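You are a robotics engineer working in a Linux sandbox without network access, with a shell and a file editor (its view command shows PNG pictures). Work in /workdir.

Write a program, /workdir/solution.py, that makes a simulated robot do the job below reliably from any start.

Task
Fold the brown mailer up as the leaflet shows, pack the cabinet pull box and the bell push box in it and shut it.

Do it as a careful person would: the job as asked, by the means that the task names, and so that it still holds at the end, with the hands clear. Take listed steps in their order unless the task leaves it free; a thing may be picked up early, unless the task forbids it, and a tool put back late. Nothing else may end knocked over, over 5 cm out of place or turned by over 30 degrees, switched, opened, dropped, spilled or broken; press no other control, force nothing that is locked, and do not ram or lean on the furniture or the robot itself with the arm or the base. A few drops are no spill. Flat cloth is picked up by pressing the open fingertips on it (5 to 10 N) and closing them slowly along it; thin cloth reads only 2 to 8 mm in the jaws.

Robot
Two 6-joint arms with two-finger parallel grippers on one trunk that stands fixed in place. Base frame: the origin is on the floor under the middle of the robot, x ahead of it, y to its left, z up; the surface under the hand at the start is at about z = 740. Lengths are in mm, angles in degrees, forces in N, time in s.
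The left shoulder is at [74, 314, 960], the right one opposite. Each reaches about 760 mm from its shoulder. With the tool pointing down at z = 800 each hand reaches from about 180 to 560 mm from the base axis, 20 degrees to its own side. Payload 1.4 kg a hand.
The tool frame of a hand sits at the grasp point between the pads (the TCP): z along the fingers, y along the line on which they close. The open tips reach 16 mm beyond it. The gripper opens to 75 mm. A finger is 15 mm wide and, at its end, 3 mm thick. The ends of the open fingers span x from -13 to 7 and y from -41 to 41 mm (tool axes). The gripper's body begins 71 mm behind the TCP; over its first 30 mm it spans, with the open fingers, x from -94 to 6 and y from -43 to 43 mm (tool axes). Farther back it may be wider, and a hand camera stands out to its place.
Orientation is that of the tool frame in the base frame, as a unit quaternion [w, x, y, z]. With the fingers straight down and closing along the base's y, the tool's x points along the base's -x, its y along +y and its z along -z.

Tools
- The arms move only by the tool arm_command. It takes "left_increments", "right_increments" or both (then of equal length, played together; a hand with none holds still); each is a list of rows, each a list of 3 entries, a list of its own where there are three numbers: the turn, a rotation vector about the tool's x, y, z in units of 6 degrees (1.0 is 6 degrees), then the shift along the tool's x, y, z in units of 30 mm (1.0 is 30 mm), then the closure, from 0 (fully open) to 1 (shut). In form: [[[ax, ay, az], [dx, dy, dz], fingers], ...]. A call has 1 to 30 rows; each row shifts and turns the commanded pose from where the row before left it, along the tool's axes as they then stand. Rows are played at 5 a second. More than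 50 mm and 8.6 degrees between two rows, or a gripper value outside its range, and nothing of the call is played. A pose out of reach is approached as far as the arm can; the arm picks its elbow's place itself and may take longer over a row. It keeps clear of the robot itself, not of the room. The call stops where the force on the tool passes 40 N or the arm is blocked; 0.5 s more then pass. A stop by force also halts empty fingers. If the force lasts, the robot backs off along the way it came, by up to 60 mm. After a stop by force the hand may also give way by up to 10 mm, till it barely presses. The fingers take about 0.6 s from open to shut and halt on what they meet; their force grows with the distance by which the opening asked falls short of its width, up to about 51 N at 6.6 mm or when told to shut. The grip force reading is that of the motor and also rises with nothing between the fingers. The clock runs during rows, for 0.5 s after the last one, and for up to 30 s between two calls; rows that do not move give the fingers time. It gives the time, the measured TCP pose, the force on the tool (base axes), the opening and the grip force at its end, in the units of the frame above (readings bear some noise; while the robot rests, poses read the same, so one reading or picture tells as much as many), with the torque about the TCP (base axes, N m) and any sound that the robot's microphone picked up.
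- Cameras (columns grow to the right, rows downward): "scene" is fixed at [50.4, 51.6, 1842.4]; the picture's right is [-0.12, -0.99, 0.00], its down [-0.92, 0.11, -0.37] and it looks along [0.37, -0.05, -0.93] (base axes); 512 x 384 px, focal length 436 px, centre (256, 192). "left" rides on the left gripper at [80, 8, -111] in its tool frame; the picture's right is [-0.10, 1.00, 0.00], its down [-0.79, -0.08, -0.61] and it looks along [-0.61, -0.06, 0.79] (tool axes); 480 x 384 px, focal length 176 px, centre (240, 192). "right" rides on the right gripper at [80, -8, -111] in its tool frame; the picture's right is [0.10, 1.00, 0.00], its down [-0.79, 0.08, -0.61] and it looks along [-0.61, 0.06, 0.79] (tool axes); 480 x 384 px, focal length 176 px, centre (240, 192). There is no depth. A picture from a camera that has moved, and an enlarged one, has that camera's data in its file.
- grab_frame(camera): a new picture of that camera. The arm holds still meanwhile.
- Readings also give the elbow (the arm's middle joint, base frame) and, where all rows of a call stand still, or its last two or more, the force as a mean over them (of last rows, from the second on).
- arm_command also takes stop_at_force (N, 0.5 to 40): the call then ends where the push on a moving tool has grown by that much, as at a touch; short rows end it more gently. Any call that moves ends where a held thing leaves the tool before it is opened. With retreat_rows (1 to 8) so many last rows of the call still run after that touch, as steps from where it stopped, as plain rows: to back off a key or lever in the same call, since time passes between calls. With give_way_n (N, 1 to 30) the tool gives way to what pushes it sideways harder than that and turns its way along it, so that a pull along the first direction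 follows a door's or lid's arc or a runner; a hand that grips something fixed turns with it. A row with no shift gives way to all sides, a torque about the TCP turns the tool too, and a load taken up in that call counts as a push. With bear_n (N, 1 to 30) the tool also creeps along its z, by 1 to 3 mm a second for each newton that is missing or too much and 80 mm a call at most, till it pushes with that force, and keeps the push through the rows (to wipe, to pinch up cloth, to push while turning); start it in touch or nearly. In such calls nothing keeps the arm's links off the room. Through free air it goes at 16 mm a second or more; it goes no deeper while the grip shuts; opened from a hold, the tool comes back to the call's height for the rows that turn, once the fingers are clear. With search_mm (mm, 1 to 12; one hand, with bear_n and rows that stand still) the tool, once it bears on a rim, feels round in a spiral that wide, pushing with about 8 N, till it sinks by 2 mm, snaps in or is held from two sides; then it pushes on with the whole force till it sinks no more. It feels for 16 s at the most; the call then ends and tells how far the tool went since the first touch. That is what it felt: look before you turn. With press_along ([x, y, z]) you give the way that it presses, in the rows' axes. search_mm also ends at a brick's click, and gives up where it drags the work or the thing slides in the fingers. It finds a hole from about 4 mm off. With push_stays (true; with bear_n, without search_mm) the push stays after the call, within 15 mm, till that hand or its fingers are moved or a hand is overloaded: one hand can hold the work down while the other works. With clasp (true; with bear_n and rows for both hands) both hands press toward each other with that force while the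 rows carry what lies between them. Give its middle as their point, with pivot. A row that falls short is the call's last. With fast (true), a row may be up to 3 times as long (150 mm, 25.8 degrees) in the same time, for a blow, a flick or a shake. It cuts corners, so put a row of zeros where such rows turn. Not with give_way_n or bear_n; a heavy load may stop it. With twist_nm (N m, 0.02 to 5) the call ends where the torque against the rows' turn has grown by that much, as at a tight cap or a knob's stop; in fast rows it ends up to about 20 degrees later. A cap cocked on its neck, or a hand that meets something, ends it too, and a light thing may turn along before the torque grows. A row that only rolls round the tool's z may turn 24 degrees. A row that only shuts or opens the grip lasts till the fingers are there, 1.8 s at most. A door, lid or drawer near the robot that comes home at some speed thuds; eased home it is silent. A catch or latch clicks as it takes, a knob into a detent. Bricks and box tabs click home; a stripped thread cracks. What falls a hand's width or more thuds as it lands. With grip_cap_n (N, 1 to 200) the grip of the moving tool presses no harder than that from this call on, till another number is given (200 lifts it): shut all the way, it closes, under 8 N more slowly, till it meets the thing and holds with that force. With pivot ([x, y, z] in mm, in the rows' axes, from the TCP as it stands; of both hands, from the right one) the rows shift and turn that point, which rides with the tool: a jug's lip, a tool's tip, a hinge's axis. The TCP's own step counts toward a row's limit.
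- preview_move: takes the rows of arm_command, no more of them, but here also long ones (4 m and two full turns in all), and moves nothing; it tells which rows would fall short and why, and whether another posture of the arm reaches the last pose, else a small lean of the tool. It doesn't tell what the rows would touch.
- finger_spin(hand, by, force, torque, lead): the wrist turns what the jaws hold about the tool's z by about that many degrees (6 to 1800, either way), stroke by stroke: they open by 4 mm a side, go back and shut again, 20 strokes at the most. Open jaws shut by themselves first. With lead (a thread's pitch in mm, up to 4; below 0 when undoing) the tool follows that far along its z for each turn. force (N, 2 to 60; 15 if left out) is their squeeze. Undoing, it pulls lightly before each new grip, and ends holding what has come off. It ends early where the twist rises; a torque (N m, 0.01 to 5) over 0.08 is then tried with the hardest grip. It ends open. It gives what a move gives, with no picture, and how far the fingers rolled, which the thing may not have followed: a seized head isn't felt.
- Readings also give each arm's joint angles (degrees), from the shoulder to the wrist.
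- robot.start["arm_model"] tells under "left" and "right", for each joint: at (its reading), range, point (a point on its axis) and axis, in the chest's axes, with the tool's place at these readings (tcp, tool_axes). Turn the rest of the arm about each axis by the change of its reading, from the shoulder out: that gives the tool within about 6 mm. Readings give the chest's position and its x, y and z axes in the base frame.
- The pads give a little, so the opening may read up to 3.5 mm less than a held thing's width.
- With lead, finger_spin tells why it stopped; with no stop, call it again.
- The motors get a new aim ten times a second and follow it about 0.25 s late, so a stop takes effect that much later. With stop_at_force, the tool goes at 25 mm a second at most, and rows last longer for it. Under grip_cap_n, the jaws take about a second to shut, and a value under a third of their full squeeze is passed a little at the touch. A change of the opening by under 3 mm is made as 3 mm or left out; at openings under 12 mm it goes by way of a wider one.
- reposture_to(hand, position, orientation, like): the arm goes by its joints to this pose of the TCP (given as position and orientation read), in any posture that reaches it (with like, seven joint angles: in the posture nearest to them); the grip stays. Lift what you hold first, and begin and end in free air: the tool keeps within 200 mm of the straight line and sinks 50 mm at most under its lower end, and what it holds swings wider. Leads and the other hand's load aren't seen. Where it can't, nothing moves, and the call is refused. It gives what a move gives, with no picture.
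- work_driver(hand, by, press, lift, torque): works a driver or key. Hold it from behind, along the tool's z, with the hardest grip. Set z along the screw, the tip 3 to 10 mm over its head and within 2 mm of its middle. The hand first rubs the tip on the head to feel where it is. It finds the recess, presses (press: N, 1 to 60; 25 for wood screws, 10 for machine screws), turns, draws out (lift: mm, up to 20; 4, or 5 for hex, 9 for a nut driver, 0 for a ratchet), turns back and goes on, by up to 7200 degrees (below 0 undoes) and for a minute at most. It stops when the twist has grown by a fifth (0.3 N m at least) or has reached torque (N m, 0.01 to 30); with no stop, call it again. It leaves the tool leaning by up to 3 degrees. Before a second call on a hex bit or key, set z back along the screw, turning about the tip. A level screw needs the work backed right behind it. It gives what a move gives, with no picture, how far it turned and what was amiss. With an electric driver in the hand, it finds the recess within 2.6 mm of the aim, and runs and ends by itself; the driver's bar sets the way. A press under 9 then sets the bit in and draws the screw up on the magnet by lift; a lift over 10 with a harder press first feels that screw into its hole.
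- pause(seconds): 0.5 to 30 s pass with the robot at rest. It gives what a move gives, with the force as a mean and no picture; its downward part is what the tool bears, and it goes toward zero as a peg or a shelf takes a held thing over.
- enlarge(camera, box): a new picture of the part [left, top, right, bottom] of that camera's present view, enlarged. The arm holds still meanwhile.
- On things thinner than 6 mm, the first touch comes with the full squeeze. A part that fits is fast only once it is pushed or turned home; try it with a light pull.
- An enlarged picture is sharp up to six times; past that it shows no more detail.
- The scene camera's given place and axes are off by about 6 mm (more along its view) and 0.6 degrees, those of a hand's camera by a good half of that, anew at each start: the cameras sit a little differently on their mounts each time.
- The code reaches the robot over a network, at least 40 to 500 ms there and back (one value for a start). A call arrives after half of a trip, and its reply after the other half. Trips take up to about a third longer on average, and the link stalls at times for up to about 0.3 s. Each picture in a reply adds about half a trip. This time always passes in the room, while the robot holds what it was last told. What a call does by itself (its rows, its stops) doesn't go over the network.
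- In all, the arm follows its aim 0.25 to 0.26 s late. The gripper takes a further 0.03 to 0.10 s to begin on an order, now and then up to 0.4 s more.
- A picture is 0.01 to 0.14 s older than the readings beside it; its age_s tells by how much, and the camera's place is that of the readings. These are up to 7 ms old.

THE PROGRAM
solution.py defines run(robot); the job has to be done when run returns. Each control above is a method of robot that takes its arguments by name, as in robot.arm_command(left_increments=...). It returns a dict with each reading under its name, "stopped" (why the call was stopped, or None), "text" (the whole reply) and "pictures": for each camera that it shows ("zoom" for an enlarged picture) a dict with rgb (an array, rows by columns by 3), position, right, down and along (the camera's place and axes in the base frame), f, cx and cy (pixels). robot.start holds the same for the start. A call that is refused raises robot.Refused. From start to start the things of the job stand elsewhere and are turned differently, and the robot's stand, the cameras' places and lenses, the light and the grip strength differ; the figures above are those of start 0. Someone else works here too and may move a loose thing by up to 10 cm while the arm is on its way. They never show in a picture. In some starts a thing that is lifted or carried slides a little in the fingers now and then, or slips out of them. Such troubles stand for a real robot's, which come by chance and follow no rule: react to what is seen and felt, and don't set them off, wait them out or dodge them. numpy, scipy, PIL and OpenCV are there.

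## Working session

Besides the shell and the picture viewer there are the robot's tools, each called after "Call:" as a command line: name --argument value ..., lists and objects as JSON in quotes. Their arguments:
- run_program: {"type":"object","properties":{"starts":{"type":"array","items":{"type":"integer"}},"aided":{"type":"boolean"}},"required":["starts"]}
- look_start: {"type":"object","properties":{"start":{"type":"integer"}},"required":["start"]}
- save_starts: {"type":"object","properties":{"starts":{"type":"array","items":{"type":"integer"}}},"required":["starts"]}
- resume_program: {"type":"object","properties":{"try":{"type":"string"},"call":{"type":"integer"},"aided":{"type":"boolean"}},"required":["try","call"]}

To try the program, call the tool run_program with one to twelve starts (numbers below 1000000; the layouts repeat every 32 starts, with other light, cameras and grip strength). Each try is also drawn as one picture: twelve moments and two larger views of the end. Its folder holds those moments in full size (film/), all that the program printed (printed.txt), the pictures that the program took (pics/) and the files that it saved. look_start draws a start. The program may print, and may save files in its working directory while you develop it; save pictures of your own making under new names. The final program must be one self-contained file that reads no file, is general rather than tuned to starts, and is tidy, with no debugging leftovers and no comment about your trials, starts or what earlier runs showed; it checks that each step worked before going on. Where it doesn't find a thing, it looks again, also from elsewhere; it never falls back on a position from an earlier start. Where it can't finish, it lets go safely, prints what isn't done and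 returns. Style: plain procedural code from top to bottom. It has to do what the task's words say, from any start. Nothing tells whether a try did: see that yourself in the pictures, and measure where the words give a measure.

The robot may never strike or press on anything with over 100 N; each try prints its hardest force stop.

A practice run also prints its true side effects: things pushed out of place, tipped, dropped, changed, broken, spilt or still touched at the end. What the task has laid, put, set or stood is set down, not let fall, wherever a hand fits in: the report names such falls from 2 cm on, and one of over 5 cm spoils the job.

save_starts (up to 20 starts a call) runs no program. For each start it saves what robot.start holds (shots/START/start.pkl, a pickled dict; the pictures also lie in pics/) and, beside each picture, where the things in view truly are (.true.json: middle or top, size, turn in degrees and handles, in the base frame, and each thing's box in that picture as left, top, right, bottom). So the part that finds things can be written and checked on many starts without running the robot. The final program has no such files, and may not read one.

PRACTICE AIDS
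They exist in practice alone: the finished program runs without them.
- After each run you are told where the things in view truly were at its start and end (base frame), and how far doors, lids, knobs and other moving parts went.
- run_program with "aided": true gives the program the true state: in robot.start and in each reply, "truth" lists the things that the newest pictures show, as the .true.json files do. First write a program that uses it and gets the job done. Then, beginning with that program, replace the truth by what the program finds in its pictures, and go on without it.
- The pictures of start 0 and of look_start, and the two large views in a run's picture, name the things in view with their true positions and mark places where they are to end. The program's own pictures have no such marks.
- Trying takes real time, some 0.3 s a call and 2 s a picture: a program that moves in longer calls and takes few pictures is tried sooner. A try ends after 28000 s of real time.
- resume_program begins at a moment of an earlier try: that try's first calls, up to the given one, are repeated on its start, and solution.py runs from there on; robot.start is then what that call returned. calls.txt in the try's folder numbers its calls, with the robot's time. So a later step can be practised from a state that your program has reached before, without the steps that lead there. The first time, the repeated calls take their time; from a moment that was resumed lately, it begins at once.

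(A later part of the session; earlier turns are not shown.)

```bash
cd /workdir && for d in runs/057_start37 runs/057_start62 runs/057_start44; do echo "== $d"; awk '/roll the right side in/,/squeeze|HITCH/' $d/trace.txt | cut -c1-190 | head -14; done; diff <(sed -n '/^def hold_back_ear/,/^def side_frame/p;/^def roll_side/,/^def astride_side/p' dev/job_057.py) <(sed -n '/^def hold_back_ear/,/^def side_frame/p;/^def roll_side/,/^def astride_side/p' dev/job.py)
```

```text
== runs/057_start37
[roll the right side in @467 t=817 cpu=35]
    . pinch l tip=-91,46,45 err=-1,1,-0 F=-1,1,4 g=2 425,0,742,-88,0 back=57 front=87.6 LBE=96 LFE=98 LO=32 LW=-4 RFE=97
    . upright l tip=-95,22,31 err=0,-2,-1 F=1,-1,8 g=2 425,0,743,-88,1 back=87.6 front=87.6 LFE=98 LO=32 LW=-4 RFE=97
    . roll [37.  2.  2.] r tip=192,-25,75 err=-1,-3,1 F=1,0,-3 g=31 425,0,743,-88,1 back=87.7 front=87.6 LFE=98 LO=32 LW=-4 RFE=97 RO=40
    . roll [62.  4.  3.] r tip=149,-24,106 err=-2,-2,0 F=3,-3,-3 g=49 425,0,744,-88,1 back=87.8 LFE=98 LO=32 LW=-4 RFE=97 RO=64 RT=3
    . roll [80.  5.  4.] r tip=112,-23,114 err=-2,-1,1 F=3,-2,-2 g=65 419,3,744,-91,1 LFE=98 LO=32 LW=-4 RFE=97 RI=4 RO=80 RT=4
    . roll [90. 14.  9.] r tip=80,-30,105 err=-5,-8,-5 F=1,-2,2 g=72 407,14,744,-99,1 back=88.0 LBE=99 LFE=98 LO=32 LW=-4 RFE=97 RI=4 RT=5
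    . roll [90. 42.  8.] r tip=74,-25,88 err=8,-3,-11 F=-1,-6,4 g=72 405,24,742,-101,0 back=88.0 LBE=102 LFE=98 LO=32 LW=-4 RFE=97 RI=4 RT=6
    . roll [90. 72.  8.] r tip=69,-17,70 err=14,5,-9 F=-6,-11,6 g=72 407,33,742,-100,0 back=88.2 LBE=104 LFE=98 LO=32 LW=-4 RFE=97 RW=-4
    . roll [89. 97. 14.] r tip=91,-10,38 err=37,12,-18 F=-1,-10,0 g=57 410,38,742,-99,0 back=88.3 LBE=104 LFE=98 LO=31 LW=-4 RFE=97 RO=72
    . roll [88. 98. 38.] r tip=108,-7,29 err=48,15,-9 F=-5,-14,6 g=45 410,43,742,-99,0 back=88.4 LBE=105 LFE=98 LO=31 LW=-4 RFE=97 RO=69
    . roll [87. 97. 56.] r tip=122,-9,26 err=53,13,-2 F=-5,-15,6 g=33 411,47,742,-100,0 back=88.5 LBE=106 LFE=98 LO=31 LW=-4 RFE=97 RO=69
    . roll [87. 95. 68.] r tip=125,-12,29 err=48,10,3 F=-6,-17,5 g=26 413,60,742,-100,0 back=88.7 front=87.6 LBE=109 LFE=98 LO=31 LW=-4 RO=66
    . squeeze r tip=127,9,25 err=32,27,12 F=3,-7,3 g=0 413,62,742,-99,0 back=88.8 front=87.6 LBE=110 LFE=98 LO=31 LW=-4 RO=70
== runs/057_start62
[roll the right side in @462 t=889 cpu=33]
    . pinch l tip=-91,43,44 err=-0,-1,-1 F=1,1,-0 g=2 417,2,742,-89,0 back=59 front=86.2 LBE=96 LFE=98 LO=32 LW=-3 RBE=97 RFE=101
    . upright l tip=-97,21,27 err=-2,-4,-4 F=4,-2,4 g=2 418,2,742,-88,1 back=87.9 front=86.2 LFE=98 LO=32 LW=-3 RBE=97 RFE=101
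    . roll [38.  2.  2.] r tip=191,-24,76 err=-2,-2,3 F=3,-2,-4 g=31 417,2,742,-88,0 back=88.0 front=86.2 LFE=98 LO=32 LW=-3 RFE=101 RO=42
    . roll [62.  4.  3.] r tip=149,-26,106 err=-2,-4,0 F=4,-3,-2 g=49 416,2,742,-88,0 back=88.0 LFE=98 LO=32 LW=-3 RFE=101 RI=3 RO=65 RT=3
    . roll [80.  5.  4.] r tip=113,-25,114 err=-1,-3,1 F=4,-2,-3 g=64 411,6,742,-91,0 LFE=98 LO=32 LW=-3 RBE=97 RFE=101 RI=4 RO=80 RT=4
    . roll [90. 14.  9.] r tip=82,-31,105 err=-3,-9,-5 F=0,-2,3 g=73 401,14,742,-98,1 back=88.1 LBE=99 LFE=98 LO=32 RBE=97 RFE=101 RI=4 RT=5
    . roll [90. 42.  8.] r tip=75,-28,85 err=8,-6,-13 F=-1,-6,4 g=73 396,24,742,-100,0 back=88.1 LBE=102 LFE=98 LO=32 LW=-3 RBE=97 RFE=101 RI=5 RT=7 RW=-3
    . roll [90. 72.  8.] r tip=71,-19,71 err=16,3,-7 F=-6,-9,7 g=73 398,32,741,-100,0 back=88.3 LBE=104 LFE=98 LO=32 LW=-3 RBE=97 RFE=101 RW=-5
    . roll [89. 97. 14.] r tip=91,-8,39 err=37,14,-16 F=-1,-10,2 g=57 400,37,742,-98,0 back=88.3 LBE=104 LFE=98 LO=32 LW=-3 RBE=97 RFE=101 RO=72
    . roll [88. 98. 38.] r tip=109,-3,30 err=48,19,-7 F=-5,-12,7 g=45 401,41,742,-98,0 back=88.3 LBE=105 LFE=98 LO=32 LW=-3 RBE=97 RFE=101 RO=70
    . roll [87. 97. 56.] r tip=118,-9,24 err=48,13,-4 F=-6,-15,4 g=33 401,51,742,-99,0 back=88.4 front=86.4 LBE=107 LFE=98 LO=32 LW=-3 RBE=97 RO=68
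    . roll [87. 95. 68.] r tip=122,-11,27 err=45,11,1 F=-6,-17,6 g=26 402,62,742,-99,0 back=88.7 front=86.4 LBE=110 LFE=98 LO=32 LW=-3 RBE=97 RO=67
    . squeeze r tip=105,-18,10 err=10,0,-3 F=4,1,-2 g=0 385,63,742,-110,0 back=88.3 front=86.4 LBE=117 LFE=98 LO=32 LW=-3 RBE=97 RI=3 RO=81 RT=3
== runs/057_start44
[roll the right side in @467 t=852 cpu=33]
   glance right 194 284 [4.9 0.4]
    . pinch r tip=56,-66,41 err=1,0,-0 F=-2,0,3 g=2 434,6,742,-90,0 back=57 front=84.0 LBE=98 LFE=99 LO=31 RBE=96 RO=31
    . lean r tip=56,-64,40 err=1,-1,-2 F=-4,-2,13 g=2 434,6,742,-90,0 back=57 front=87.2 LBE=98 LFE=99 LO=31 RBE=96 RO=31
look #89 0.85 435,13,-90 back=57 front=87.0 LBE=98 LFE=98 LO=31 LW=-3 RBE=96 RFE=92 RO=31
    . pinch l tip=-91,47,46 err=-2,1,1 F=0,-0,-0 g=2 435,5,742,-90,0 back=57 front=87.2 LBE=98 LFE=99 LO=31 LW=-4 RBE=96
    . upright l tip=-97,18,29 err=-2,-6,-2 F=4,-3,4 g=2 437,3,742,-86,0 back=87.4 front=87.2 LBE=86 LFE=99 LO=31 LW=-4 RBE=96
    . roll [37.  2.  2.] r tip=192,-23,74 err=-2,-1,2 F=4,-2,-4 g=31 437,3,742,-86,0 back=87.4 front=87.2 LBE=86 LFE=99 LO=31 LW=-4 RO=43
    . roll [62.  4.  3.] r tip=149,-25,107 err=-2,-3,2 F=3,-3,-2 g=49 435,4,742,-86,0 back=87.9 LBE=86 LFE=99 LO=31 LW=-4 RI=3 RO=67 RT=4
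    . roll [80.  5.  4.] r tip=111,-26,115 err=-3,-4,2 F=3,-2,-1 g=65 424,11,742,-93,0 LFE=99 LO=31 LW=-4 RBE=96 RI=4 RO=80 RT=4
    . roll [90. 14.  9.] r tip=80,-32,105 err=-5,-10,-5 F=0,-3,3 g=73 414,20,742,-100,0 back=87.5 LBE=100 LFE=99 LO=31 LW=-4 RBE=96 RI=5 RT=6
    . roll [90. 42.  8.] r tip=73,-25,92 err=7,-3,-7 F=-4,-7,5 g=73 412,26,742,-101,0 back=87.6 LBE=102 LFE=99 LO=31 LW=-4 RBE=96 RI=8 RT=11 RW=-5
    . roll [90. 72.  8.] r tip=64,-15,84 err=9,7,5 F=-6,-9,8 g=73 414,31,742,-99,0 back=87.6 LBE=102 LFE=99 LO=31 LW=-4 RBE=96 RFE=94 RI=11 RT=25 RW=-10
    . roll [89. 97. 14.] r tip=56,-8,65 err=2,14,9 F=-1,-2,3 g=58 417,33,741,-98,0 back=87.6 LBE=101 LFE=99 LO=31 RBE=96 RI=9 RW=-8
13c13,14
<     move({hand: grip(88, 90)}, step=4, turn=3, push={hand: -10 * UP}, rest=2)
---
>     move({hand: grip(91, 90)}, step=4, turn=3, push={hand: -10 * UP})
>     bear_down(hand, 15)
```

```bash
cd /workdir && for d in runs/058_start{70,73,76,95,91}; do echo "== $d"; awk '/roll the right side in/,/squeeze|HITCH/' $d/trace.txt | cut -c1-190 | grep "pinch l\|upright\|90. 14\|90. 42\|>>"; done
```

```text
== runs/058_start70
    . pinch l tip=-89,45,45 err=1,-1,-1 F=1,0,1 g=2 420,15,742,-88,0 back=57 front=86.5 LBE=98 LFE=94 LO=32 LW=-4 RBE=96 RFE=98
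    . upright l tip=-93,17,29 err=2,-6,-1 F=2,-0,20 g=2 416,13,748,-90,4 back=87.4 front=86.5 LFE=94 LO=32 LW=-4 RBE=96 RFE=98
    . roll [90. 14.  9.] r tip=83,-27,110 err=-1,-5,0 F=0,-4,4 g=70 411,11,748,-93,3 LFE=96 LO=32 LW=-4 RBE=96 RFE=98 RI=12 RT=14
    . roll [90. 42.  8.] r tip=68,-26,96 err=1,-4,-2 F=-2,-4,6 g=74 410,11,747,-93,3 LFE=96 LO=32 LW=-4 RBE=96 RFE=98 RI=13 RT=44
== runs/058_start73
    . pinch l tip=-88,43,43 err=1,-3,-2 F=7,-3,0 g=2 435,0,742,-91,0 back=58 front=87.2 LBE=99 LFE=96 LO=32 LW=-3 RBE=98 RFE=100
    . upright l tip=-93,11,24 err=2,-12,-5 F=3,-1,16 g=2 430,-2,744,-91,2 back=87.4 front=87.3 LFE=96 LO=32 LW=-3 RBE=98 RFE=100
    . roll [90. 14.  9.] r tip=82,-23,110 err=-2,-1,0 F=0,-4,3 g=73 427,-1,742,-91,0 LFE=96 LO=32 LW=-3 RBE=98 RFE=100 RI=12 RT=14
    . roll [90. 42.  8.] r tip=65,-23,97 err=-1,-1,-2 F=-3,-3,5 g=73 427,-1,742,-91,0 LFE=96 LO=32 LW=-3 RBE=98 RFE=100 RI=13 RT=41
  >> stopped in row 5 (right hand): the held thing left the tool; the commanded pose is now the measured one
== runs/058_start76
    . pinch l tip=-91,47,46 err=-1,-1,0 F=-4,2,1 g=2 430,6,742,-91,0 back=55 front=86.6 LBE=99 LFE=100 LO=32 LW=-3 RBE=96 RFE=99
    . upright l tip=-95,16,23 err=-1,-7,-6 F=1,0,21 g=2 429,5,742,-91,0 back=90.4 front=86.7 LFE=100 LO=32 LW=-3 RBE=96 RFE=99
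    . roll [90. 14.  9.] r tip=80,-32,106 err=-4,-10,-3 F=0,-2,4 g=73 429,5,742,-92,0 LFE=100 LO=32 LW=-3 RBE=96 RFE=99 RI=13 RT=15
    . roll [90. 42.  8.] r tip=64,-31,94 err=-3,-9,-4 F=-2,-2,5 g=73 429,5,741,-92,0 back=90.4 LFE=100 LO=32 LW=-3 RBE=96 RFE=99 RI=13 RT=40
  >> stopped in row 5 (right hand): the held thing left the tool; the commanded pose is now the measured one
== runs/058_start95
    . pinch l tip=-89,36,40 err=-1,-3,-3 F=-0,1,0 g=2 426,54,742,-106,0 back=66 front=86.8 LBE=99 LO=31 LW=-3 RBE=97 RFE=98
    . upright l tip=-91,15,23 err=4,-8,-6 F=2,-2,18 g=2 418,52,744,-109,1 back=85.6 front=87.6 LO=31 LW=-3 RBE=97 RFE=98
    . roll [90. 14.  9.] r tip=85,-25,107 err=0,-3,-3 F=-3,-4,3 g=71 411,58,743,-113,1 back=88.8 LBE=95 LFE=96 LO=30 RBE=97 RFE=98 RI=8 RT=9
    . roll [90. 42.  8.] r tip=72,-20,96 err=6,2,-3 F=-6,-7,7 g=74 414,60,742,-111,0 back=89.1 LBE=94 LFE=94 LO=30 RBE=97 RFE=98 RI=13 RT=25
  >> heard: click, click
  >> stopped in row 5 (right hand): the held thing left the tool; the commanded pose is now the measured one
  >> stopped in row 5 (left hand): the arm was blocked; the commanded pose is now the measured one
== runs/058_start91
    . pinch l tip=-88,45,44 err=1,-1,-1 F=5,-2,0 g=2 427,4,742,-88,0 back=56 front=87.6 LBE=98 LFE=95 LO=30 LW=-3 RFE=99
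    . upright l tip=-93,15,24 err=2,-8,-5 F=2,2,19 g=2 426,3,746,-89,2 back=89.2 front=87.7 LFE=95 LO=30 LW=-3 RFE=99
    . roll [90. 14.  9.] r tip=83,-25,108 err=-2,-3,-1 F=0,-4,4 g=70 424,3,745,-89,2 LFE=96 LO=30 LW=-3 RFE=99 RI=10 RT=12
    . roll [90. 42.  8.] r tip=67,-25,97 err=0,-3,-2 F=0,-2,4 g=74 424,3,744,-89,2 LFE=95 LO=30 LW=-3 RFE=99 RI=13 RT=38
  >> stopped in row 2 (left hand): the force on the tool passed its limit at 40 N (the readings are from after the stop); the commanded pose is now the measured one
    . pinch l tip=-95,26,32 err=0,1,0 F=-4,2,3 g=2 426,4,743,-88,1 back=87.6 front=86.9 LFE=94 LO=30 LW=-3 RI=109 RT=70
    . upright l tip=-94,19,25 err=1,-4,-4 F=-1,1,18 g=2 426,4,743,-88,1 back=91.2 front=86.9 LFE=94 LO=30 LW=-3 RI=109 RT=69
    . roll [90. 14.  9.] r tip=80,-32,106 err=-5,-10,-4 F=1,-2,3 g=71 426,4,743,-88,1 LFE=94 LO=30 LW=-3 RI=109 RT=69
    . roll [90. 42.  8.] r tip=66,-32,86 err=-1,-10,-13 F=2,-1,3 g=74 426,4,743,-88,1 back=91.3 LFE=94 LO=30 LW=-3 RI=109 RT=69
```

```bash
cd /workdir && awk '/roll the right side in/,0' runs/056_start30/trace.txt | grep -v "head pan" | cut -c1-190 | sed -n 14,34p; echo; awk '/roll the right side in/,0' runs/056_start19/trace.txt | grep -v "head pan" | cut -c1-190 | sed -n 1,24p;  echo; awk '/roll the right side in/,0' runs/058_start91/trace.txt | grep -v "head pan" | cut -c1-190 | sed -n 10,40p; awk '/roll the right side in/,0' runs/058_start95/trace.txt | grep -v "head pan" | cut -c1-190 | sed -n 14,30p
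```

```text
    . squeeze r tip=94,-17,12 err=-1,1,-1 F=3,4,1 g=8 421,5,741,-89,0 LFE=94 LO=33 LW=-4 RI=111 RT=69
    . draw 6 r tip=95,-20,20 err=0,-2,-0 F=-0,-1,10 g=9 421,5,741,-89,0 LFE=94 LO=33 LW=-4 RI=114 RT=66
    . draw 11 r tip=95,-20,19 err=0,-2,-1 F=0,0,14 g=9 421,5,741,-89,0 LFE=94 LO=33 LW=-4 RI=114 RT=66
    . draw 15 r tip=96,-21,14 err=1,-3,-6 F=0,0,15 g=9 421,5,741,-89,0 LFE=94 LO=33 LW=-4 RI=113 RT=67
    . draw 19 r tip=96,-23,7 err=1,-5,-13 F=1,1,15 g=9 421,5,741,-89,0 LFE=94 LO=33 LW=-4 RI=112 RT=68
    . seat r tip=99,-14,68 err=4,-6,-3 F=0,1,17 g=4 420,5,741,-89,0 LFE=94 LO=33 LW=-4 RI=75 RO=50 RT=44
look #86 0.72 429,7,-89 back=75 front=92 LBE=93 LFE=95 LO=32 LW=-4 RBE=88 RFE=89 RI=62 RO=49 RT=48
[roll the right side in @498 t=1023 cpu=65]
    . pinch l tip=-91,35,39 err=2,2,0 F=-4,4,0 g=2 422,3,741,-90,0 back=74 LFE=94 LO=33 LW=-4 RI=68
    . upright l tip=-96,19,25 err=-1,-4,-5 F=1,-1,17 g=2 422,3,742,-90,0 LFE=94 LO=33 LW=-4 RI=68
    . roll [55.0, 41.0, 62.0] r tip=97,-24,80 err=2,-2,-1 F=1,-1,2 g=75 422,3,742,-90,0 LFE=94 LO=33 LW=-4 RI=68 RO=50 RT=41
    . roll [62.0, 41.0, 62.0] r tip=90,-25,76 err=3,-3,-4 F=0,-2,4 g=75 422,3,742,-90,0 LFE=94 LO=33 LW=-4 RI=69 RO=53 RT=41
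    . roll [80.0, 41.0, 62.0] r tip=70,-26,68 err=3,-4,-5 F=-4,-1,3 g=75 422,3,742,-90,0 LFE=94 LO=33 LW=-4 RI=74 RO=54 RT=44
    . roll [90.0, 41.0, 62.0] r tip=64,-23,63 err=8,-1,-4 F=-4,-4,8 g=75 422,3,741,-90,0 LFE=94 LO=33 LW=-4 RI=76 RO=54 RT=43
    . roll [90.0, 42.0, 62.0] r tip=63,-23,62 err=7,-1,-4 F=-3,-1,1 g=75 422,3,741,-90,0 LFE=94 LO=33 LW=-4 RI=76 RO=54 RT=43
    . roll [90.0, 72.0, 62.0] r tip=65,-22,56 err=3,-0,12 F=-4,-3,4 g=73 422,3,741,-90,0 LFE=94 LO=33 LW=-4 RI=82 RO=55 RT=36
    . roll [89.0, 97.0, 62.0] r tip=74,-17,37 err=-1,5,7 F=-1,2,0 g=65 422,3,741,-90,0 LFE=94 LO=33 LW=-4 RI=83 RO=55 RT=36
    . roll [88.0, 98.0, 62.0] r tip=77,-18,28 err=3,4,1 F=-1,1,-3 g=65 422,3,743,-90,1 LFE=94 LO=33 LW=-4 RI=94 RO=56 RT=25
    . roll [87.0, 97.0, 62.0] r tip=81,-20,23 err=7,2,-3 F=-4,-4,-1 g=65 421,2,743,-90,1 LFE=95 LO=33 LW=-4 RFE=102 RI=95 RO=58 RT=23
    . roll [87.0, 95.0, 68.0] r tip=76,-20,25 err=-1,2,-2 F=-4,-3,-2 g=65 421,2,744,-90,2 LFE=96 LO=33 LW=-4 RFE=100 RO=68 RT=22
    . squeeze r tip=94,-17,18 err=-1,1,5 F=3,4,-0 g=64 422,3,742,-89,0 LFE=94 LO=33 LW=-4 RFE=97 RI=100 RO=67 RT=17

[roll the right side in @504 t=953 cpu=76]
   glance right 194 297 [4.2 0.4]
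    . pinch r tip=55,-60,41 err=-0,0,-1 F=1,1,4 g=2 433,2,742,-91,0 back=57 LBE=96 LFE=100 LO=32 RBE=99 RFE=97 RO=31
look #89 0.76 431,52,-106 back=58 front=93 LBE=97 LFE=99 LO=32 LW=-5 RBE=100 RFE=97 RO=31
[roll the right side in @517 t=974 cpu=77]
    . pinch l tip=-91,46,44 err=-1,0,-1 F=4,-2,1 g=2 430,46,742,-108,0 back=58 LBE=97 LFE=100 LO=32 LW=-4 RBE=99 RFE=97
  >> stopped in row 14 (left hand): the arm was blocked; the commanded pose is now the measured one
   HITCH stopped in row 14 (left hand): the arm was blocked; the commanded pose is now the measured one
look #92 0.76 429,52,-107 back=73 front=92 LBE=93 LFE=97 LO=32 LW=-4 RBE=98 RFE=96 RO=31  ## TRUE 430,46,741,-108,0 d=9 
[roll the right side in @538 t=1005 cpu=79]
    . pinch l tip=-92,34,39 err=1,0,-1 F=5,-1,0 g=2 430,46,741,-107,0 back=74 LFE=98 LO=32 LW=-4 RBE=99 RFE=97
    . upright l tip=-93,17,21 err=2,-6,-8 F=3,-2,19 g=2 430,46,742,-107,0 LFE=98 LO=32 LW=-4 RBE=99 RFE=97
   !! route right -2 106 14
    . roll [37.0, 2.0, 2.0] r tip=193,-23,79 err=-1,-1,6 F=-0,-1,-5 g=31 430,46,742,-108,0 LFE=98 LO=32 LW=-4 RFE=97 RO=42
    . roll [62.0, 4.0, 3.0] r tip=148,-21,111 err=-3,1,5 F=-1,-2,-4 g=49 429,46,742,-108,0 LFE=98 LO=32 LW=-4 RFE=97 RI=3 RO=66 RT=4
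    . roll [80.0, 5.0, 4.0] r tip=113,-23,115 err=-1,-1,3 F=-3,-3,2 g=65 429,46,742,-108,0 LFE=98 LO=32 LW=-4 RBE=99 RFE=97 RI=4 RO=82 RT=5
    . roll [90.0, 14.0, 9.0] r tip=83,-27,106 err=-1,-5,-4 F=-4,-5,3 g=71 429,46,742,-108,0 LFE=98 LO=32 LW=-4 RBE=99 RFE=97 RI=12 RT=15
    . roll [90.0, 42.0, 8.0] r tip=67,-27,93 err=1,-5,-6 F=-2,-3,4 g=74 429,46,741,-108,0 LFE=98 LO=32 LW=-4 RBE=99 RFE=97 RI=13 RT=42
    . roll [90.0, 72.0, 8.0] r tip=57,-26,73 err=3,-4,-6 F=-2,-4,5 g=74 429,46,741,-108,0 LFE=98 LO=32 LW=-4 RBE=99 RFE=97 RI=21 RT=66
    . roll [89.0, 97.0, 14.0] r tip=57,-22,53 err=3,-0,-2 F=0,1,2 g=58 429,46,741,-108,0 LFE=98 LO=32 LW=-4 RBE=99 RFE=97 RI=47 RT=69
    . roll [88.0, 98.0, 38.0] r tip=63,-22,35 err=3,-0,-3 F=-2,-2,2 g=44 429,46,741,-108,0 LFE=98 LO=32 LW=-4 RBE=99 RFE=97 RI=72 RT=69
    . roll [87.0, 97.0, 56.0] r tip=69,-22,28 err=-0,-0,-0 F=-4,-2,2 g=34 429,46,741,-108,0 LFE=98 LO=32 LW=-4 RBE=96 RFE=97 RI=83 RT=69
    . roll [87.0, 95.0, 68.0] r tip=75,-22,26 err=-2,-0,-0 F=-4,-4,1 g=25 429,46,742,-108,0 LFE=98 LO=32 LW=-4 RBE=94 RFE=94 RT=69
    . squeeze r tip=97,-16,13 err=2,2,-0 F=3,3,0 g=9 429,46,742,-108,0 LFE=98 LO=32 LW=-4 RI=113 RT=67

    . roll [90. 14.  9.] r tip=83,-25,108 err=-2,-3,-1 F=0,-4,4 g=70 424,3,745,-89,2 LFE=96 LO=30 LW=-3 RFE=99 RI=10 RT=12
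    . roll [90. 42.  8.] r tip=67,-25,97 err=0,-3,-2 F=0,-2,4 g=74 424,3,744,-89,2 LFE=95 LO=30 LW=-3 RFE=99 RI=13 RT=38
    . roll [90. 72.  8.] r tip=57,-25,74 err=2,-3,-5 F=-5,-2,6 g=74 424,3,744,-89,1 front=87.9 LFE=95 LO=30 LW=-3 RFE=99 RI=12 RT=73
    . roll [89. 97. 14.] r tip=58,-23,52 err=4,-1,-4 F=-1,-1,0 g=58 424,4,742,-89,0 front=87.9 LFE=94 LO=30 LW=-3 RFE=98 RI=16 RT=96
    . roll [88. 98. 38.] r tip=65,-21,36 err=5,1,-2 F=-4,-0,2 g=45 424,4,742,-89,0 front=87.9 LFE=94 LO=30 LW=-3 RI=39 RT=98
    . roll [87. 97. 56.] r tip=69,-19,30 err=0,3,2 F=-4,-1,3 g=34 424,4,742,-89,0 front=87.9 LFE=94 LO=30 LW=-3 RI=50 RT=98
    . roll [87. 95. 68.] r tip=75,-19,28 err=-2,3,2 F=-5,-3,2 g=25 424,4,742,-89,0 front=87.9 LFE=94 LO=30 LW=-3 RI=60 RT=98
  >> stopped in row 2 (left hand): the force on the tool passed its limit at 40 N (the readings are from after the stop); the commanded pose is now the measured one
   HITCH stopped in row 2 (left hand): the force on the tool passed its limit at 40 N (the readings are from after the stop); the commanded pose is now the measured one
look #83 0.60 432,8,-88 back=87.7 front=87.2 LBE=90 LFE=93 LO=29 LW=-3 RBE=84 RFE=87 RO=68  ## TRUE 425,3,741,-89,0 d=3 RT:70 RI:109 RO:90
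[roll the right side in @484 t=825 cpu=43]
    . pinch l tip=-95,26,32 err=0,1,0 F=-4,2,3 g=2 426,4,743,-88,1 back=87.6 front=86.9 LFE=94 LO=30 LW=-3 RI=109 RT=70
    . upright l tip=-94,19,25 err=1,-4,-4 F=-1,1,18 g=2 426,4,743,-88,1 back=91.2 front=86.9 LFE=94 LO=30 LW=-3 RI=109 RT=69
    . roll [74.  2.  2.] r tip=128,-26,117 err=-3,-4,2 F=5,-2,-2 g=41 426,4,743,-88,1 back=91.3 LFE=94 LO=30 LW=-3 RI=109 RT=69
    . roll [68.  4.  3.] r tip=136,-26,110 err=-4,-4,-0 F=-5,2,2 g=52 426,4,743,-88,1 back=91.3 LFE=94 LO=30 LW=-3 RI=109 RT=69
    . roll [80.  5.  4.] r tip=111,-27,114 err=-3,-5,1 F=0,-2,2 g=64 426,4,743,-88,1 LFE=94 LO=30 LW=-3 RI=109 RT=69
    . roll [90. 14.  9.] r tip=80,-32,106 err=-5,-10,-4 F=1,-2,3 g=71 426,4,743,-88,1 LFE=94 LO=30 LW=-3 RI=109 RT=69
    . roll [90. 42.  8.] r tip=66,-32,86 err=-1,-10,-13 F=2,-1,3 g=74 426,4,743,-88,1 back=91.3 LFE=94 LO=30 LW=-3 RI=109 RT=69
    . roll [90. 72.  8.] r tip=61,-29,62 err=6,-7,-16 F=-4,-2,1 g=74 426,4,743,-88,1 front=86.9 LFE=94 LO=30 LW=-3 RI=109 RT=69
    . roll [89. 97. 14.] r tip=70,-34,35 err=16,-12,-21 F=-1,-0,-3 g=57 426,4,743,-88,1 back=91.3 LFE=94 LO=30 LW=-3 RI=109 RT=69
    . roll [88. 98. 38.] r tip=78,-31,25 err=18,-9,-12 F=-4,-3,2 g=44 426,4,743,-88,1 back=91.3 LFE=94 LO=30 LW=-3 RI=108 RT=70
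    . roll [87. 97. 56.] r tip=84,-28,22 err=14,-6,-6 F=-4,-3,1 g=33 426,4,743,-88,1 back=91.3 LFE=94 LO=30 LW=-3 RI=108 RT=70
    . roll [87. 95. 68.] r tip=77,-21,28 err=-0,1,1 F=-4,-4,2 g=25 426,3,743,-88,1 front=86.9 LFE=94 LO=30 LW=-3 RI=108 RT=70
    . squeeze r tip=96,-19,11 err=1,-1,-2 F=3,4,-0 g=8 426,4,743,-88,1 front=86.9 LFE=94 LO=30 LW=-3 RI=111 RT=69
    . draw 6 r tip=95,-22,16 err=0,-4,-4 F=2,2,6 g=9 426,4,741,-88,0 front=86.6 LFE=94 LO=30 LW=-3 RI=110 RT=70
    . draw 11 r tip=95,-23,15 err=0,-5,-5 F=1,1,12 g=9 426,4,741,-88,0 front=86.6 LFE=94 LO=30 LW=-3 RI=110 RT=70
    . draw 15 r tip=95,-24,15 err=0,-6,-5 F=1,1,15 g=9 426,4,741,-88,0 front=86.6 LFE=94 LO=30 LW=-3 RI=110 RT=71
    . draw 19 r tip=96,-25,14 err=1,-7,-6 F=-1,-1,19 g=9 426,4,741,-88,0 front=86.6 LFE=94 LO=30 LW=-3 RI=108 RT=72
  >> heard: click, click
    . seat r tip=98,-16,68 err=3,-8,-3 F=-1,-1,16 g=4 426,4,741,-88,0 LFE=94 LO=30 LW=-3 RI=99 RT=81
look #86 0.78 433,9,-87 back=91.2 front=88.4 LBE=92 LFE=94 LO=29 LW=-3 RBE=90 RFE=90 RI=92 RO=90 RT=82
    . roll [88. 98. 38.] r tip=59,-14,43 err=-1,8,5 F=-1,-2,4 g=45 420,63,741,-109,0 back=89.7 LO=30 RBE=95 RFE=94 RI=36 RT=98
    . roll [87. 97. 56.] r tip=63,-15,35 err=-7,7,7 F=-2,-3,3 g=34 420,62,742,-109,0 back=89.8 LO=30 LW=-3 RI=49 RT=99
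    . roll [87. 95. 68.] r tip=66,-15,35 err=-11,7,8 F=-4,-4,1 g=26 420,62,741,-109,0 back=89.8 front=88.7 LO=30 RI=57 RT=98
  >> heard: click, click
  >> stopped in row 5 (right hand): the held thing left the tool; the commanded pose is now the measured one
  >> stopped in row 5 (left hand): the arm was blocked; the commanded pose is now the measured one
   HITCH stopped in row 5 (left hand): the arm was blocked; the commanded pose is now the measured one
look #89 0.73 429,61,-109 back=89.9 front=88.4 LBE=96 LFE=95 LO=30 LW=-3 RBE=98 RFE=100 RO=89 RT=49  ## TRUE 420,62,741,-109,0 d=2 RT:81 RFE:90 RI:99 RBE:90
[roll the left side in @510 t=902 cpu=46]
    . pinch r tip=58,-64,40 err=3,-2,-2 F=-1,1,3 g=2 419,63,742,-109,0 back=90.0 front=88.6 LO=30 RI=99 RT=81
    . lean r tip=61,-66,37 err=6,-3,-5 F=2,2,15 g=2 419,11,742,-90,0 back=90.0 front=89.2 LO=30 RI=99 RT=81
    . roll [36.  2.  2.] l tip=-192,-24,73 err=3,-2,2 F=4,2,-3 g=31 419,10,742,-89,1 back=90.0 front=89.2 LO=42 RI=99 RT=81
    . roll [62.  4.  3.] l tip=-148,-25,104 err=3,-3,-1 F=4,3,-3 g=48 419,10,742,-89,1 front=89.2 LI=3 LO=66 LT=4 LW=-3 RI=99 RT=81
    . roll [80.  5.  4.] l tip=-112,-25,112 err=2,-3,-1 F=2,2,-2 g=64 419,10,742,-89,1 front=89.2 LI=4 LO=84 LT=4 LW=-3 RI=99 RT=81
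    . roll [90. 14.  9.] l tip=-83,-29,106 err=2,-7,-3 F=0,3,3 g=71 419,10,742,-89,1 front=89.1 LI=13 LT=16 LW=-3 RI=99 RT=81
    . roll [90. 42.  8.] l tip=-66,-29,93 err=0,-7,-5 F=2,2,4 g=74 419,10,742,-89,0 front=88.8 LI=13 LT=42 LW=-3 RI=99 RT=81
    . roll [90. 72.  8.] l tip=-57,-28,70 err=-2,-6,-8 F=-4,1,4 g=74 419,10,742,-89,0 front=88.5 LI=12 LT=74 LW=-3 RI=99 RT=81
```

```bash
cd /workdir && for d in runs/058_* runs/057_*; do echo "== $d"; awk '/raise the front wall/,/raise the back wall/' $d/trace.txt | grep "touch\|edge\|prised\|^look\|under\|HITCH" | sed 's/LFE=[-0-9]*//; s/RFE=[-0-9]*//; s/LW=[-0-9]*//; s/F=[-0-9,]* //' | cut -c1-100 | awk '{printf "%s\n",$0}' | head -12; done | grep -v "^look.*front=8" | head -150
```

```text
== runs/058_start66
    . touch l tip=-29,-98,2 err=-4,-2,3 g=75 410,106,742,-58,0 
    . edge l tip=-32,-101,-1 err=-7,-5,1 g=68 408,104,742,-58,0 
    . prised l tip=-29,-78,16 err=-5,5,-11 g=46 409,105,742,-58,0 front=12
look #59 0.96 415,110,-57 front=12 
    . under r tip=65,-130,-1 err=-0,-13,-5 g=0 411,105,741,-58,0 front=5 
    . under again r tip=65,-130,-1 err=-0,-13,-8 g=0 411,105,741,-58,0 front=5 
   HITCH the finger won't slide under
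look #62 0.95 430,125,-56 front=13 
    . under r tip=65,-129,-2 err=-0,-12,-6 g=0 424,120,741,-57,0 front=7 
    . under again r tip=65,-129,-1 err=-0,-12,-8 g=0 424,120,741,-57,0 front=7 
   HITCH the finger won't slide under
look #65 0.96 442,140,-55 front=13 
== runs/058_start69
    . touch l tip=-25,-97,3 err=-0,-2,4 g=75 411,108,742,-60,0 
    . edge l tip=-29,-104,-1 err=-4,-9,1 g=63 410,107,742,-60,0 
    . prised l tip=-26,-84,23 err=-1,-1,-5 g=63 410,107,742,-60,0 front=47
look #69 0.96 416,116,-58 front=18 
    . under r tip=65,-121,-1 err=0,-4,-5 g=0 412,107,741,-60,0 front=16 
    . under again r tip=66,-120,1 err=1,-3,-6 g=0 412,107,741,-60,0 front=19 
look #72 0.84 417,115,-58 front=95.5   
== runs/058_start70
    . touch l tip=-22,-95,3 err=3,1,4 g=75 405,121,742,-55,0 
    . edge l tip=-24,-99,1 err=0,-4,3 g=65 403,120,742,-55,0 
    . prised l tip=-22,-82,23 err=3,1,-4 g=63 403,120,741,-55,0 front=46
look #69 0.95 413,114,-57 front=17 
    . under r tip=64,-125,1 err=-1,-8,-3 g=0 404,121,741,-55,0 front=14
    . under again r tip=64,-124,2 err=-1,-7,-5 g=0 404,121,741,-55,0 front=15
look #72 0.88 414,114,-57 front=95.8   
== runs/058_start72
    . touch l tip=-24,-95,2 err=0,-0,4 g=75 426,168,742,-51,0 
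    . edge l tip=-29,-102,-2 err=-4,-7,0 g=66 425,168,742,-51,0 
    . prised l tip=-25,-83,22 err=-0,-0,-5 g=63 425,168,741,-51,0 front=46
look #59 0.95 418,180,-49 front=17 
    . under r tip=68,-125,-0 err=3,-8,-4 g=0 427,169,741,-50,0 front=13
    . under again r tip=68,-124,1 err=3,-7,-6 g=0 427,169,741,-50,0 front=13
   HITCH the finger won't slide under
look #62 0.95 427,196,-48 front=17 
    . under r tip=66,-120,1 err=1,-3,-3 g=0 436,184,741,-49,0 front=19
   HITCH stopped in row 5 (right hand): the arm was blocked (hand on something outside); the command
look #65 0.85 440,199,-44 front=95.2   
== runs/058_start73
    . touch l tip=-26,-98,2 err=-1,-2,3 g=75 420,101,742,-58,0 
    . edge l tip=-31,-104,-3 err=-6,-8,-1 g=65 418,100,742,-58,0 
    . prised l tip=-27,-73,9 err=-2,10,-19 g=25 418,100,742,-58,0 front=4
look #62 0.96 414,110,-57 front=5 
    . touch l tip=-30,-98,3 err=-5,-3,4 g=75 421,102,742,-58,0 front=5
    . edge l tip=-36,-106,-3 err=-11,-11,-1 g=63 419,101,742,-58,0 front=5
    . prised l tip=-33,-84,22 err=-8,-1,-5 g=63 419,101,742,-58,0 front=52
look #65 0.96 415,109,-57 front=21 
    . under r tip=66,-124,2 err=1,-7,-2 g=0 423,99,741,-58,0 front=19 
    . under again r tip=66,-124,3 err=1,-7,-4 g=0 423,99,741,-58,0 front=19 
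look #68 0.87 417,106,-57 front=95.2   
== runs/058_start76
    . touch l tip=-29,-97,3 err=-4,-2,4 g=75 417,101,742,-54,0 
    . edge l tip=-31,-102,-1 err=-6,-6,2 g=68 415,100,742,-54,0 
    . prised l tip=-30,-84,22 err=-5,-1,-5 g=63 415,100,741,-54,0 front=46
look #69 0.95 419,109,-53 front=17 
    . under r tip=67,-125,-1 err=2,-8,-5 g=0 420,100,741,-53,0 front=14 
    . under again r tip=68,-124,-0 err=3,-7,-7 g=0 420,100,741,-53,0 front=15 
   HITCH the finger won't slide under
look #72 0.95 430,123,-51 front=16 
    . under r tip=67,-127,-1 err=2,-10,-5 g=0 431,113,741,-52,0 front=12 
    . under again r tip=67,-127,0 err=2,-10,-7 g=0 431,113,741,-52,0 front=12 
   HITCH the finger won't slide under
look #75 0.94 441,138,-50 front=16 
== runs/058_start81
    . touch l tip=-25,-96,2 err=0,-1,3 g=74 419,109,742,-52,0 
    . edge l tip=-28,-101,-1 err=-3,-5,1 g=67 417,108,742,-52,0 
    . prised l tip=-25,-84,23 err=0,-1,-5 g=63 418,108,741,-52,0 front=46
look #60 0.96 418,106,-53 front=17 
    . under r tip=64,-124,-0 err=-1,-7,-4 g=0 419,109,741,-52,0 front=16 
    . under again r tip=65,-124,1 err=-0,-7,-6 g=0 419,109,741,-52,0 front=16 
   HITCH the finger won't slide under
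look #63 0.96 431,120,-51 front=16 
    . under r tip=65,-122,-0 err=-0,-5,-4 g=0 431,124,741,-51,0 front=18 
    . under again r tip=65,-122,1 err=-0,-5,-6 g=0 431,124,741,-51,0 front=18 
look #66 0.87 431,120,-51 front=95.0   
== runs/058_start83
    . touch l tip=-18,-94,3 err=7,1,4 g=75 421,105,742,-56,0 
    . edge l tip=-21,-102,-1 err=4,-6,1 g=65 421,105,742,-56,0 
    . prised l tip=-19,-83,22 err=6,0,-5 g=63 421,105,741,-56,0 front=46
look #59 0.96 422,115,-55 front=17 
    . under r tip=66,-126,-1 err=1,-9,-5 g=0 425,107,741,-55,0 front=14 
    . under again r tip=67,-125,1 err=2,-8,-6 g=0 425,107,741,-55,0 front=15 
   HITCH the finger won't slide under
look #62 0.96 435,130,-54 front=17 
    . under r tip=66,-122,-1 err=1,-5,-5 g=0 437,122,741,-54,0 front=18 
    . under again r tip=66,-122,0 err=1,-5,-7 g=0 437,122,741,-54,0 front=18 
look #65 0.86 435,130,-54 front=95.0   
== runs/058_start88
    . touch l tip=-25,-98,2 err=-1,-2,3 g=75 421,115,742,-55,0 
    . edge l tip=-28,-101,-1 err=-3,-6,1 g=70 420,115,742,-55,0 
    . prised l tip=-27,-76,12 err=-2,7,-15 g=38 422,116,742,-55,0 front=12
look #56 0.96 417,117,-55 front=12 
    . under r tip=64,-129,-1 err=-1,-12,-5 g=0 424,117,741,-55,0 front=9 
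    . under again r tip=64,-129,0 err=-1,-12,-7 g=0 424,117,741,-55,0 front=9 
   HITCH the finger won't slide under
look #59 0.96 429,131,-54 front=13 
    . under r tip=65,-129,-1 err=-0,-12,-5 g=0 435,131,741,-54,0 front=9 
    . under again r tip=65,-129,0 err=0,-12,-7 g=0 435,131,741,-54,0 front=9 
   HITCH the finger won't slide under
look #62 0.96 441,146,-53 front=13 
== runs/058_start91
    . touch l tip=-26,-99,2 err=-1,-4,4 g=75 421,98,742,-60,0 
    . edge l tip=-29,-103,-0 err=-4,-7,2 g=68 420,97,742,-60,0 
    . prised l tip=-28,-84,22 err=-3,-1,-5 g=63 421,98,741,-60,0 front=46
look #53 0.96 423,104,-60 front=18 
    . under r tip=64,-122,-0 err=-1,-5,-4 g=0 421,98,741,-60,0 front=16 
    . under again r tip=64,-122,1 err=-1,-5,-6 g=0 421,98,741,-60,0 front=18 
look #56 0.82 425,104,-59 front=95.5   
== runs/058_start94
    . touch l tip=-23,-96,2 err=1,-0,3 g=75 409,127,742,-56,0 
    . edge l tip=-27,-104,-1 err=-2,-9,1 g=57 408,126,742,-56,0 
    . prised l tip=-24,-73,1 err=1,10,-27 g=0 406,125,742,-56,0 
look #62 0.95 421,136,-56 
    . touch l tip=-25,-95,2 err=-1,0,3 g=75 415,131,742,-56,0 
    . edge l tip=-28,-100,-1 err=-3,-4,1 g=66 414,130,742,-56,0 
    . prised l tip=-25,-83,23 err=-0,-0,-5 g=63 414,130,741,-56,0 front=48
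look #65 0.95 420,136,-56 front=18 
    . under r tip=67,-126,1 err=2,-9,-3 g=0 415,131,741,-56,0 front=14 
    . under again r tip=66,-126,1 err=1,-9,-6 g=0 415,131,741,-56,0 front=14 
   HITCH the finger won't slide under
look #68 0.95 433,149,-54 front=17 
== runs/058_start95
    . touch l tip=-26,-97,2 err=-1,-1,4 g=75 414,110,742,-57,0 
    . edge l tip=-29,-102,-0 err=-4,-6,2 g=66 412,109,742,-57,0 
    . prised l tip=-27,-72,7 err=-2,11,-20 g=20 411,108,742,-57,0 front=3
look #56 0.96 421,111,-57 front=3 
    . touch l tip=-27,-99,2 err=-2,-4,3 g=75 414,110,742,-57,0 front=4
    . edge l tip=-31,-102,-1 err=-6,-7,2 g=65 412,108,742,-56,0 front=4
    . prised l tip=-28,-85,23 err=-3,-2,-4 g=63 412,108,741,-56,0 front=50
look #59 0.96 419,109,-57 front=19 
    . under r tip=66,-122,1 err=1,-5,-3 g=0 413,109,741,-56,0 front=16
look #62 0.83 421,110,-56 front=95.4   
== runs/057_start37
    . touch l tip=-24,-96,3 err=1,-1,4 g=75 406,102,742,-59,0 
    . edge l tip=-27,-101,-0 err=-2,-6,2 g=67 405,101,742,-59,0 
    . prised l tip=-25,-84,22 err=-0,-1,-6 g=63 405,101,741,-59,0 front=46
look #66 0.96 411,111,-58 front=18 
    . under r tip=65,-120,-1 err=-0,-3,-2 g=0 406,102,741,-59,0 front=19 
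look #69 0.83 412,111,-57 front=95.6   
== runs/057_start40
    . touch l tip=-21,-96,4 err=4,-1,6 g=74 416,171,742,-52,0 
    . edge l tip=-27,-111,-2 err=-2,-16,0 g=36 416,171,742,-52,0 
   HITCH the edge of the front was missed
look #56 0.96 410,183,-50 
    . touch l tip=-31,-99,2 err=-7,-4,3 g=75 419,172,742,-52,0 
    . edge l tip=-36,-106,-3 err=-11,-10,-1 g=65 417,170,742,-52,0 
    . prised l tip=-34,-86,22 err=-9,-3,-5 g=63 417,170,741,-52,0 front=47
```

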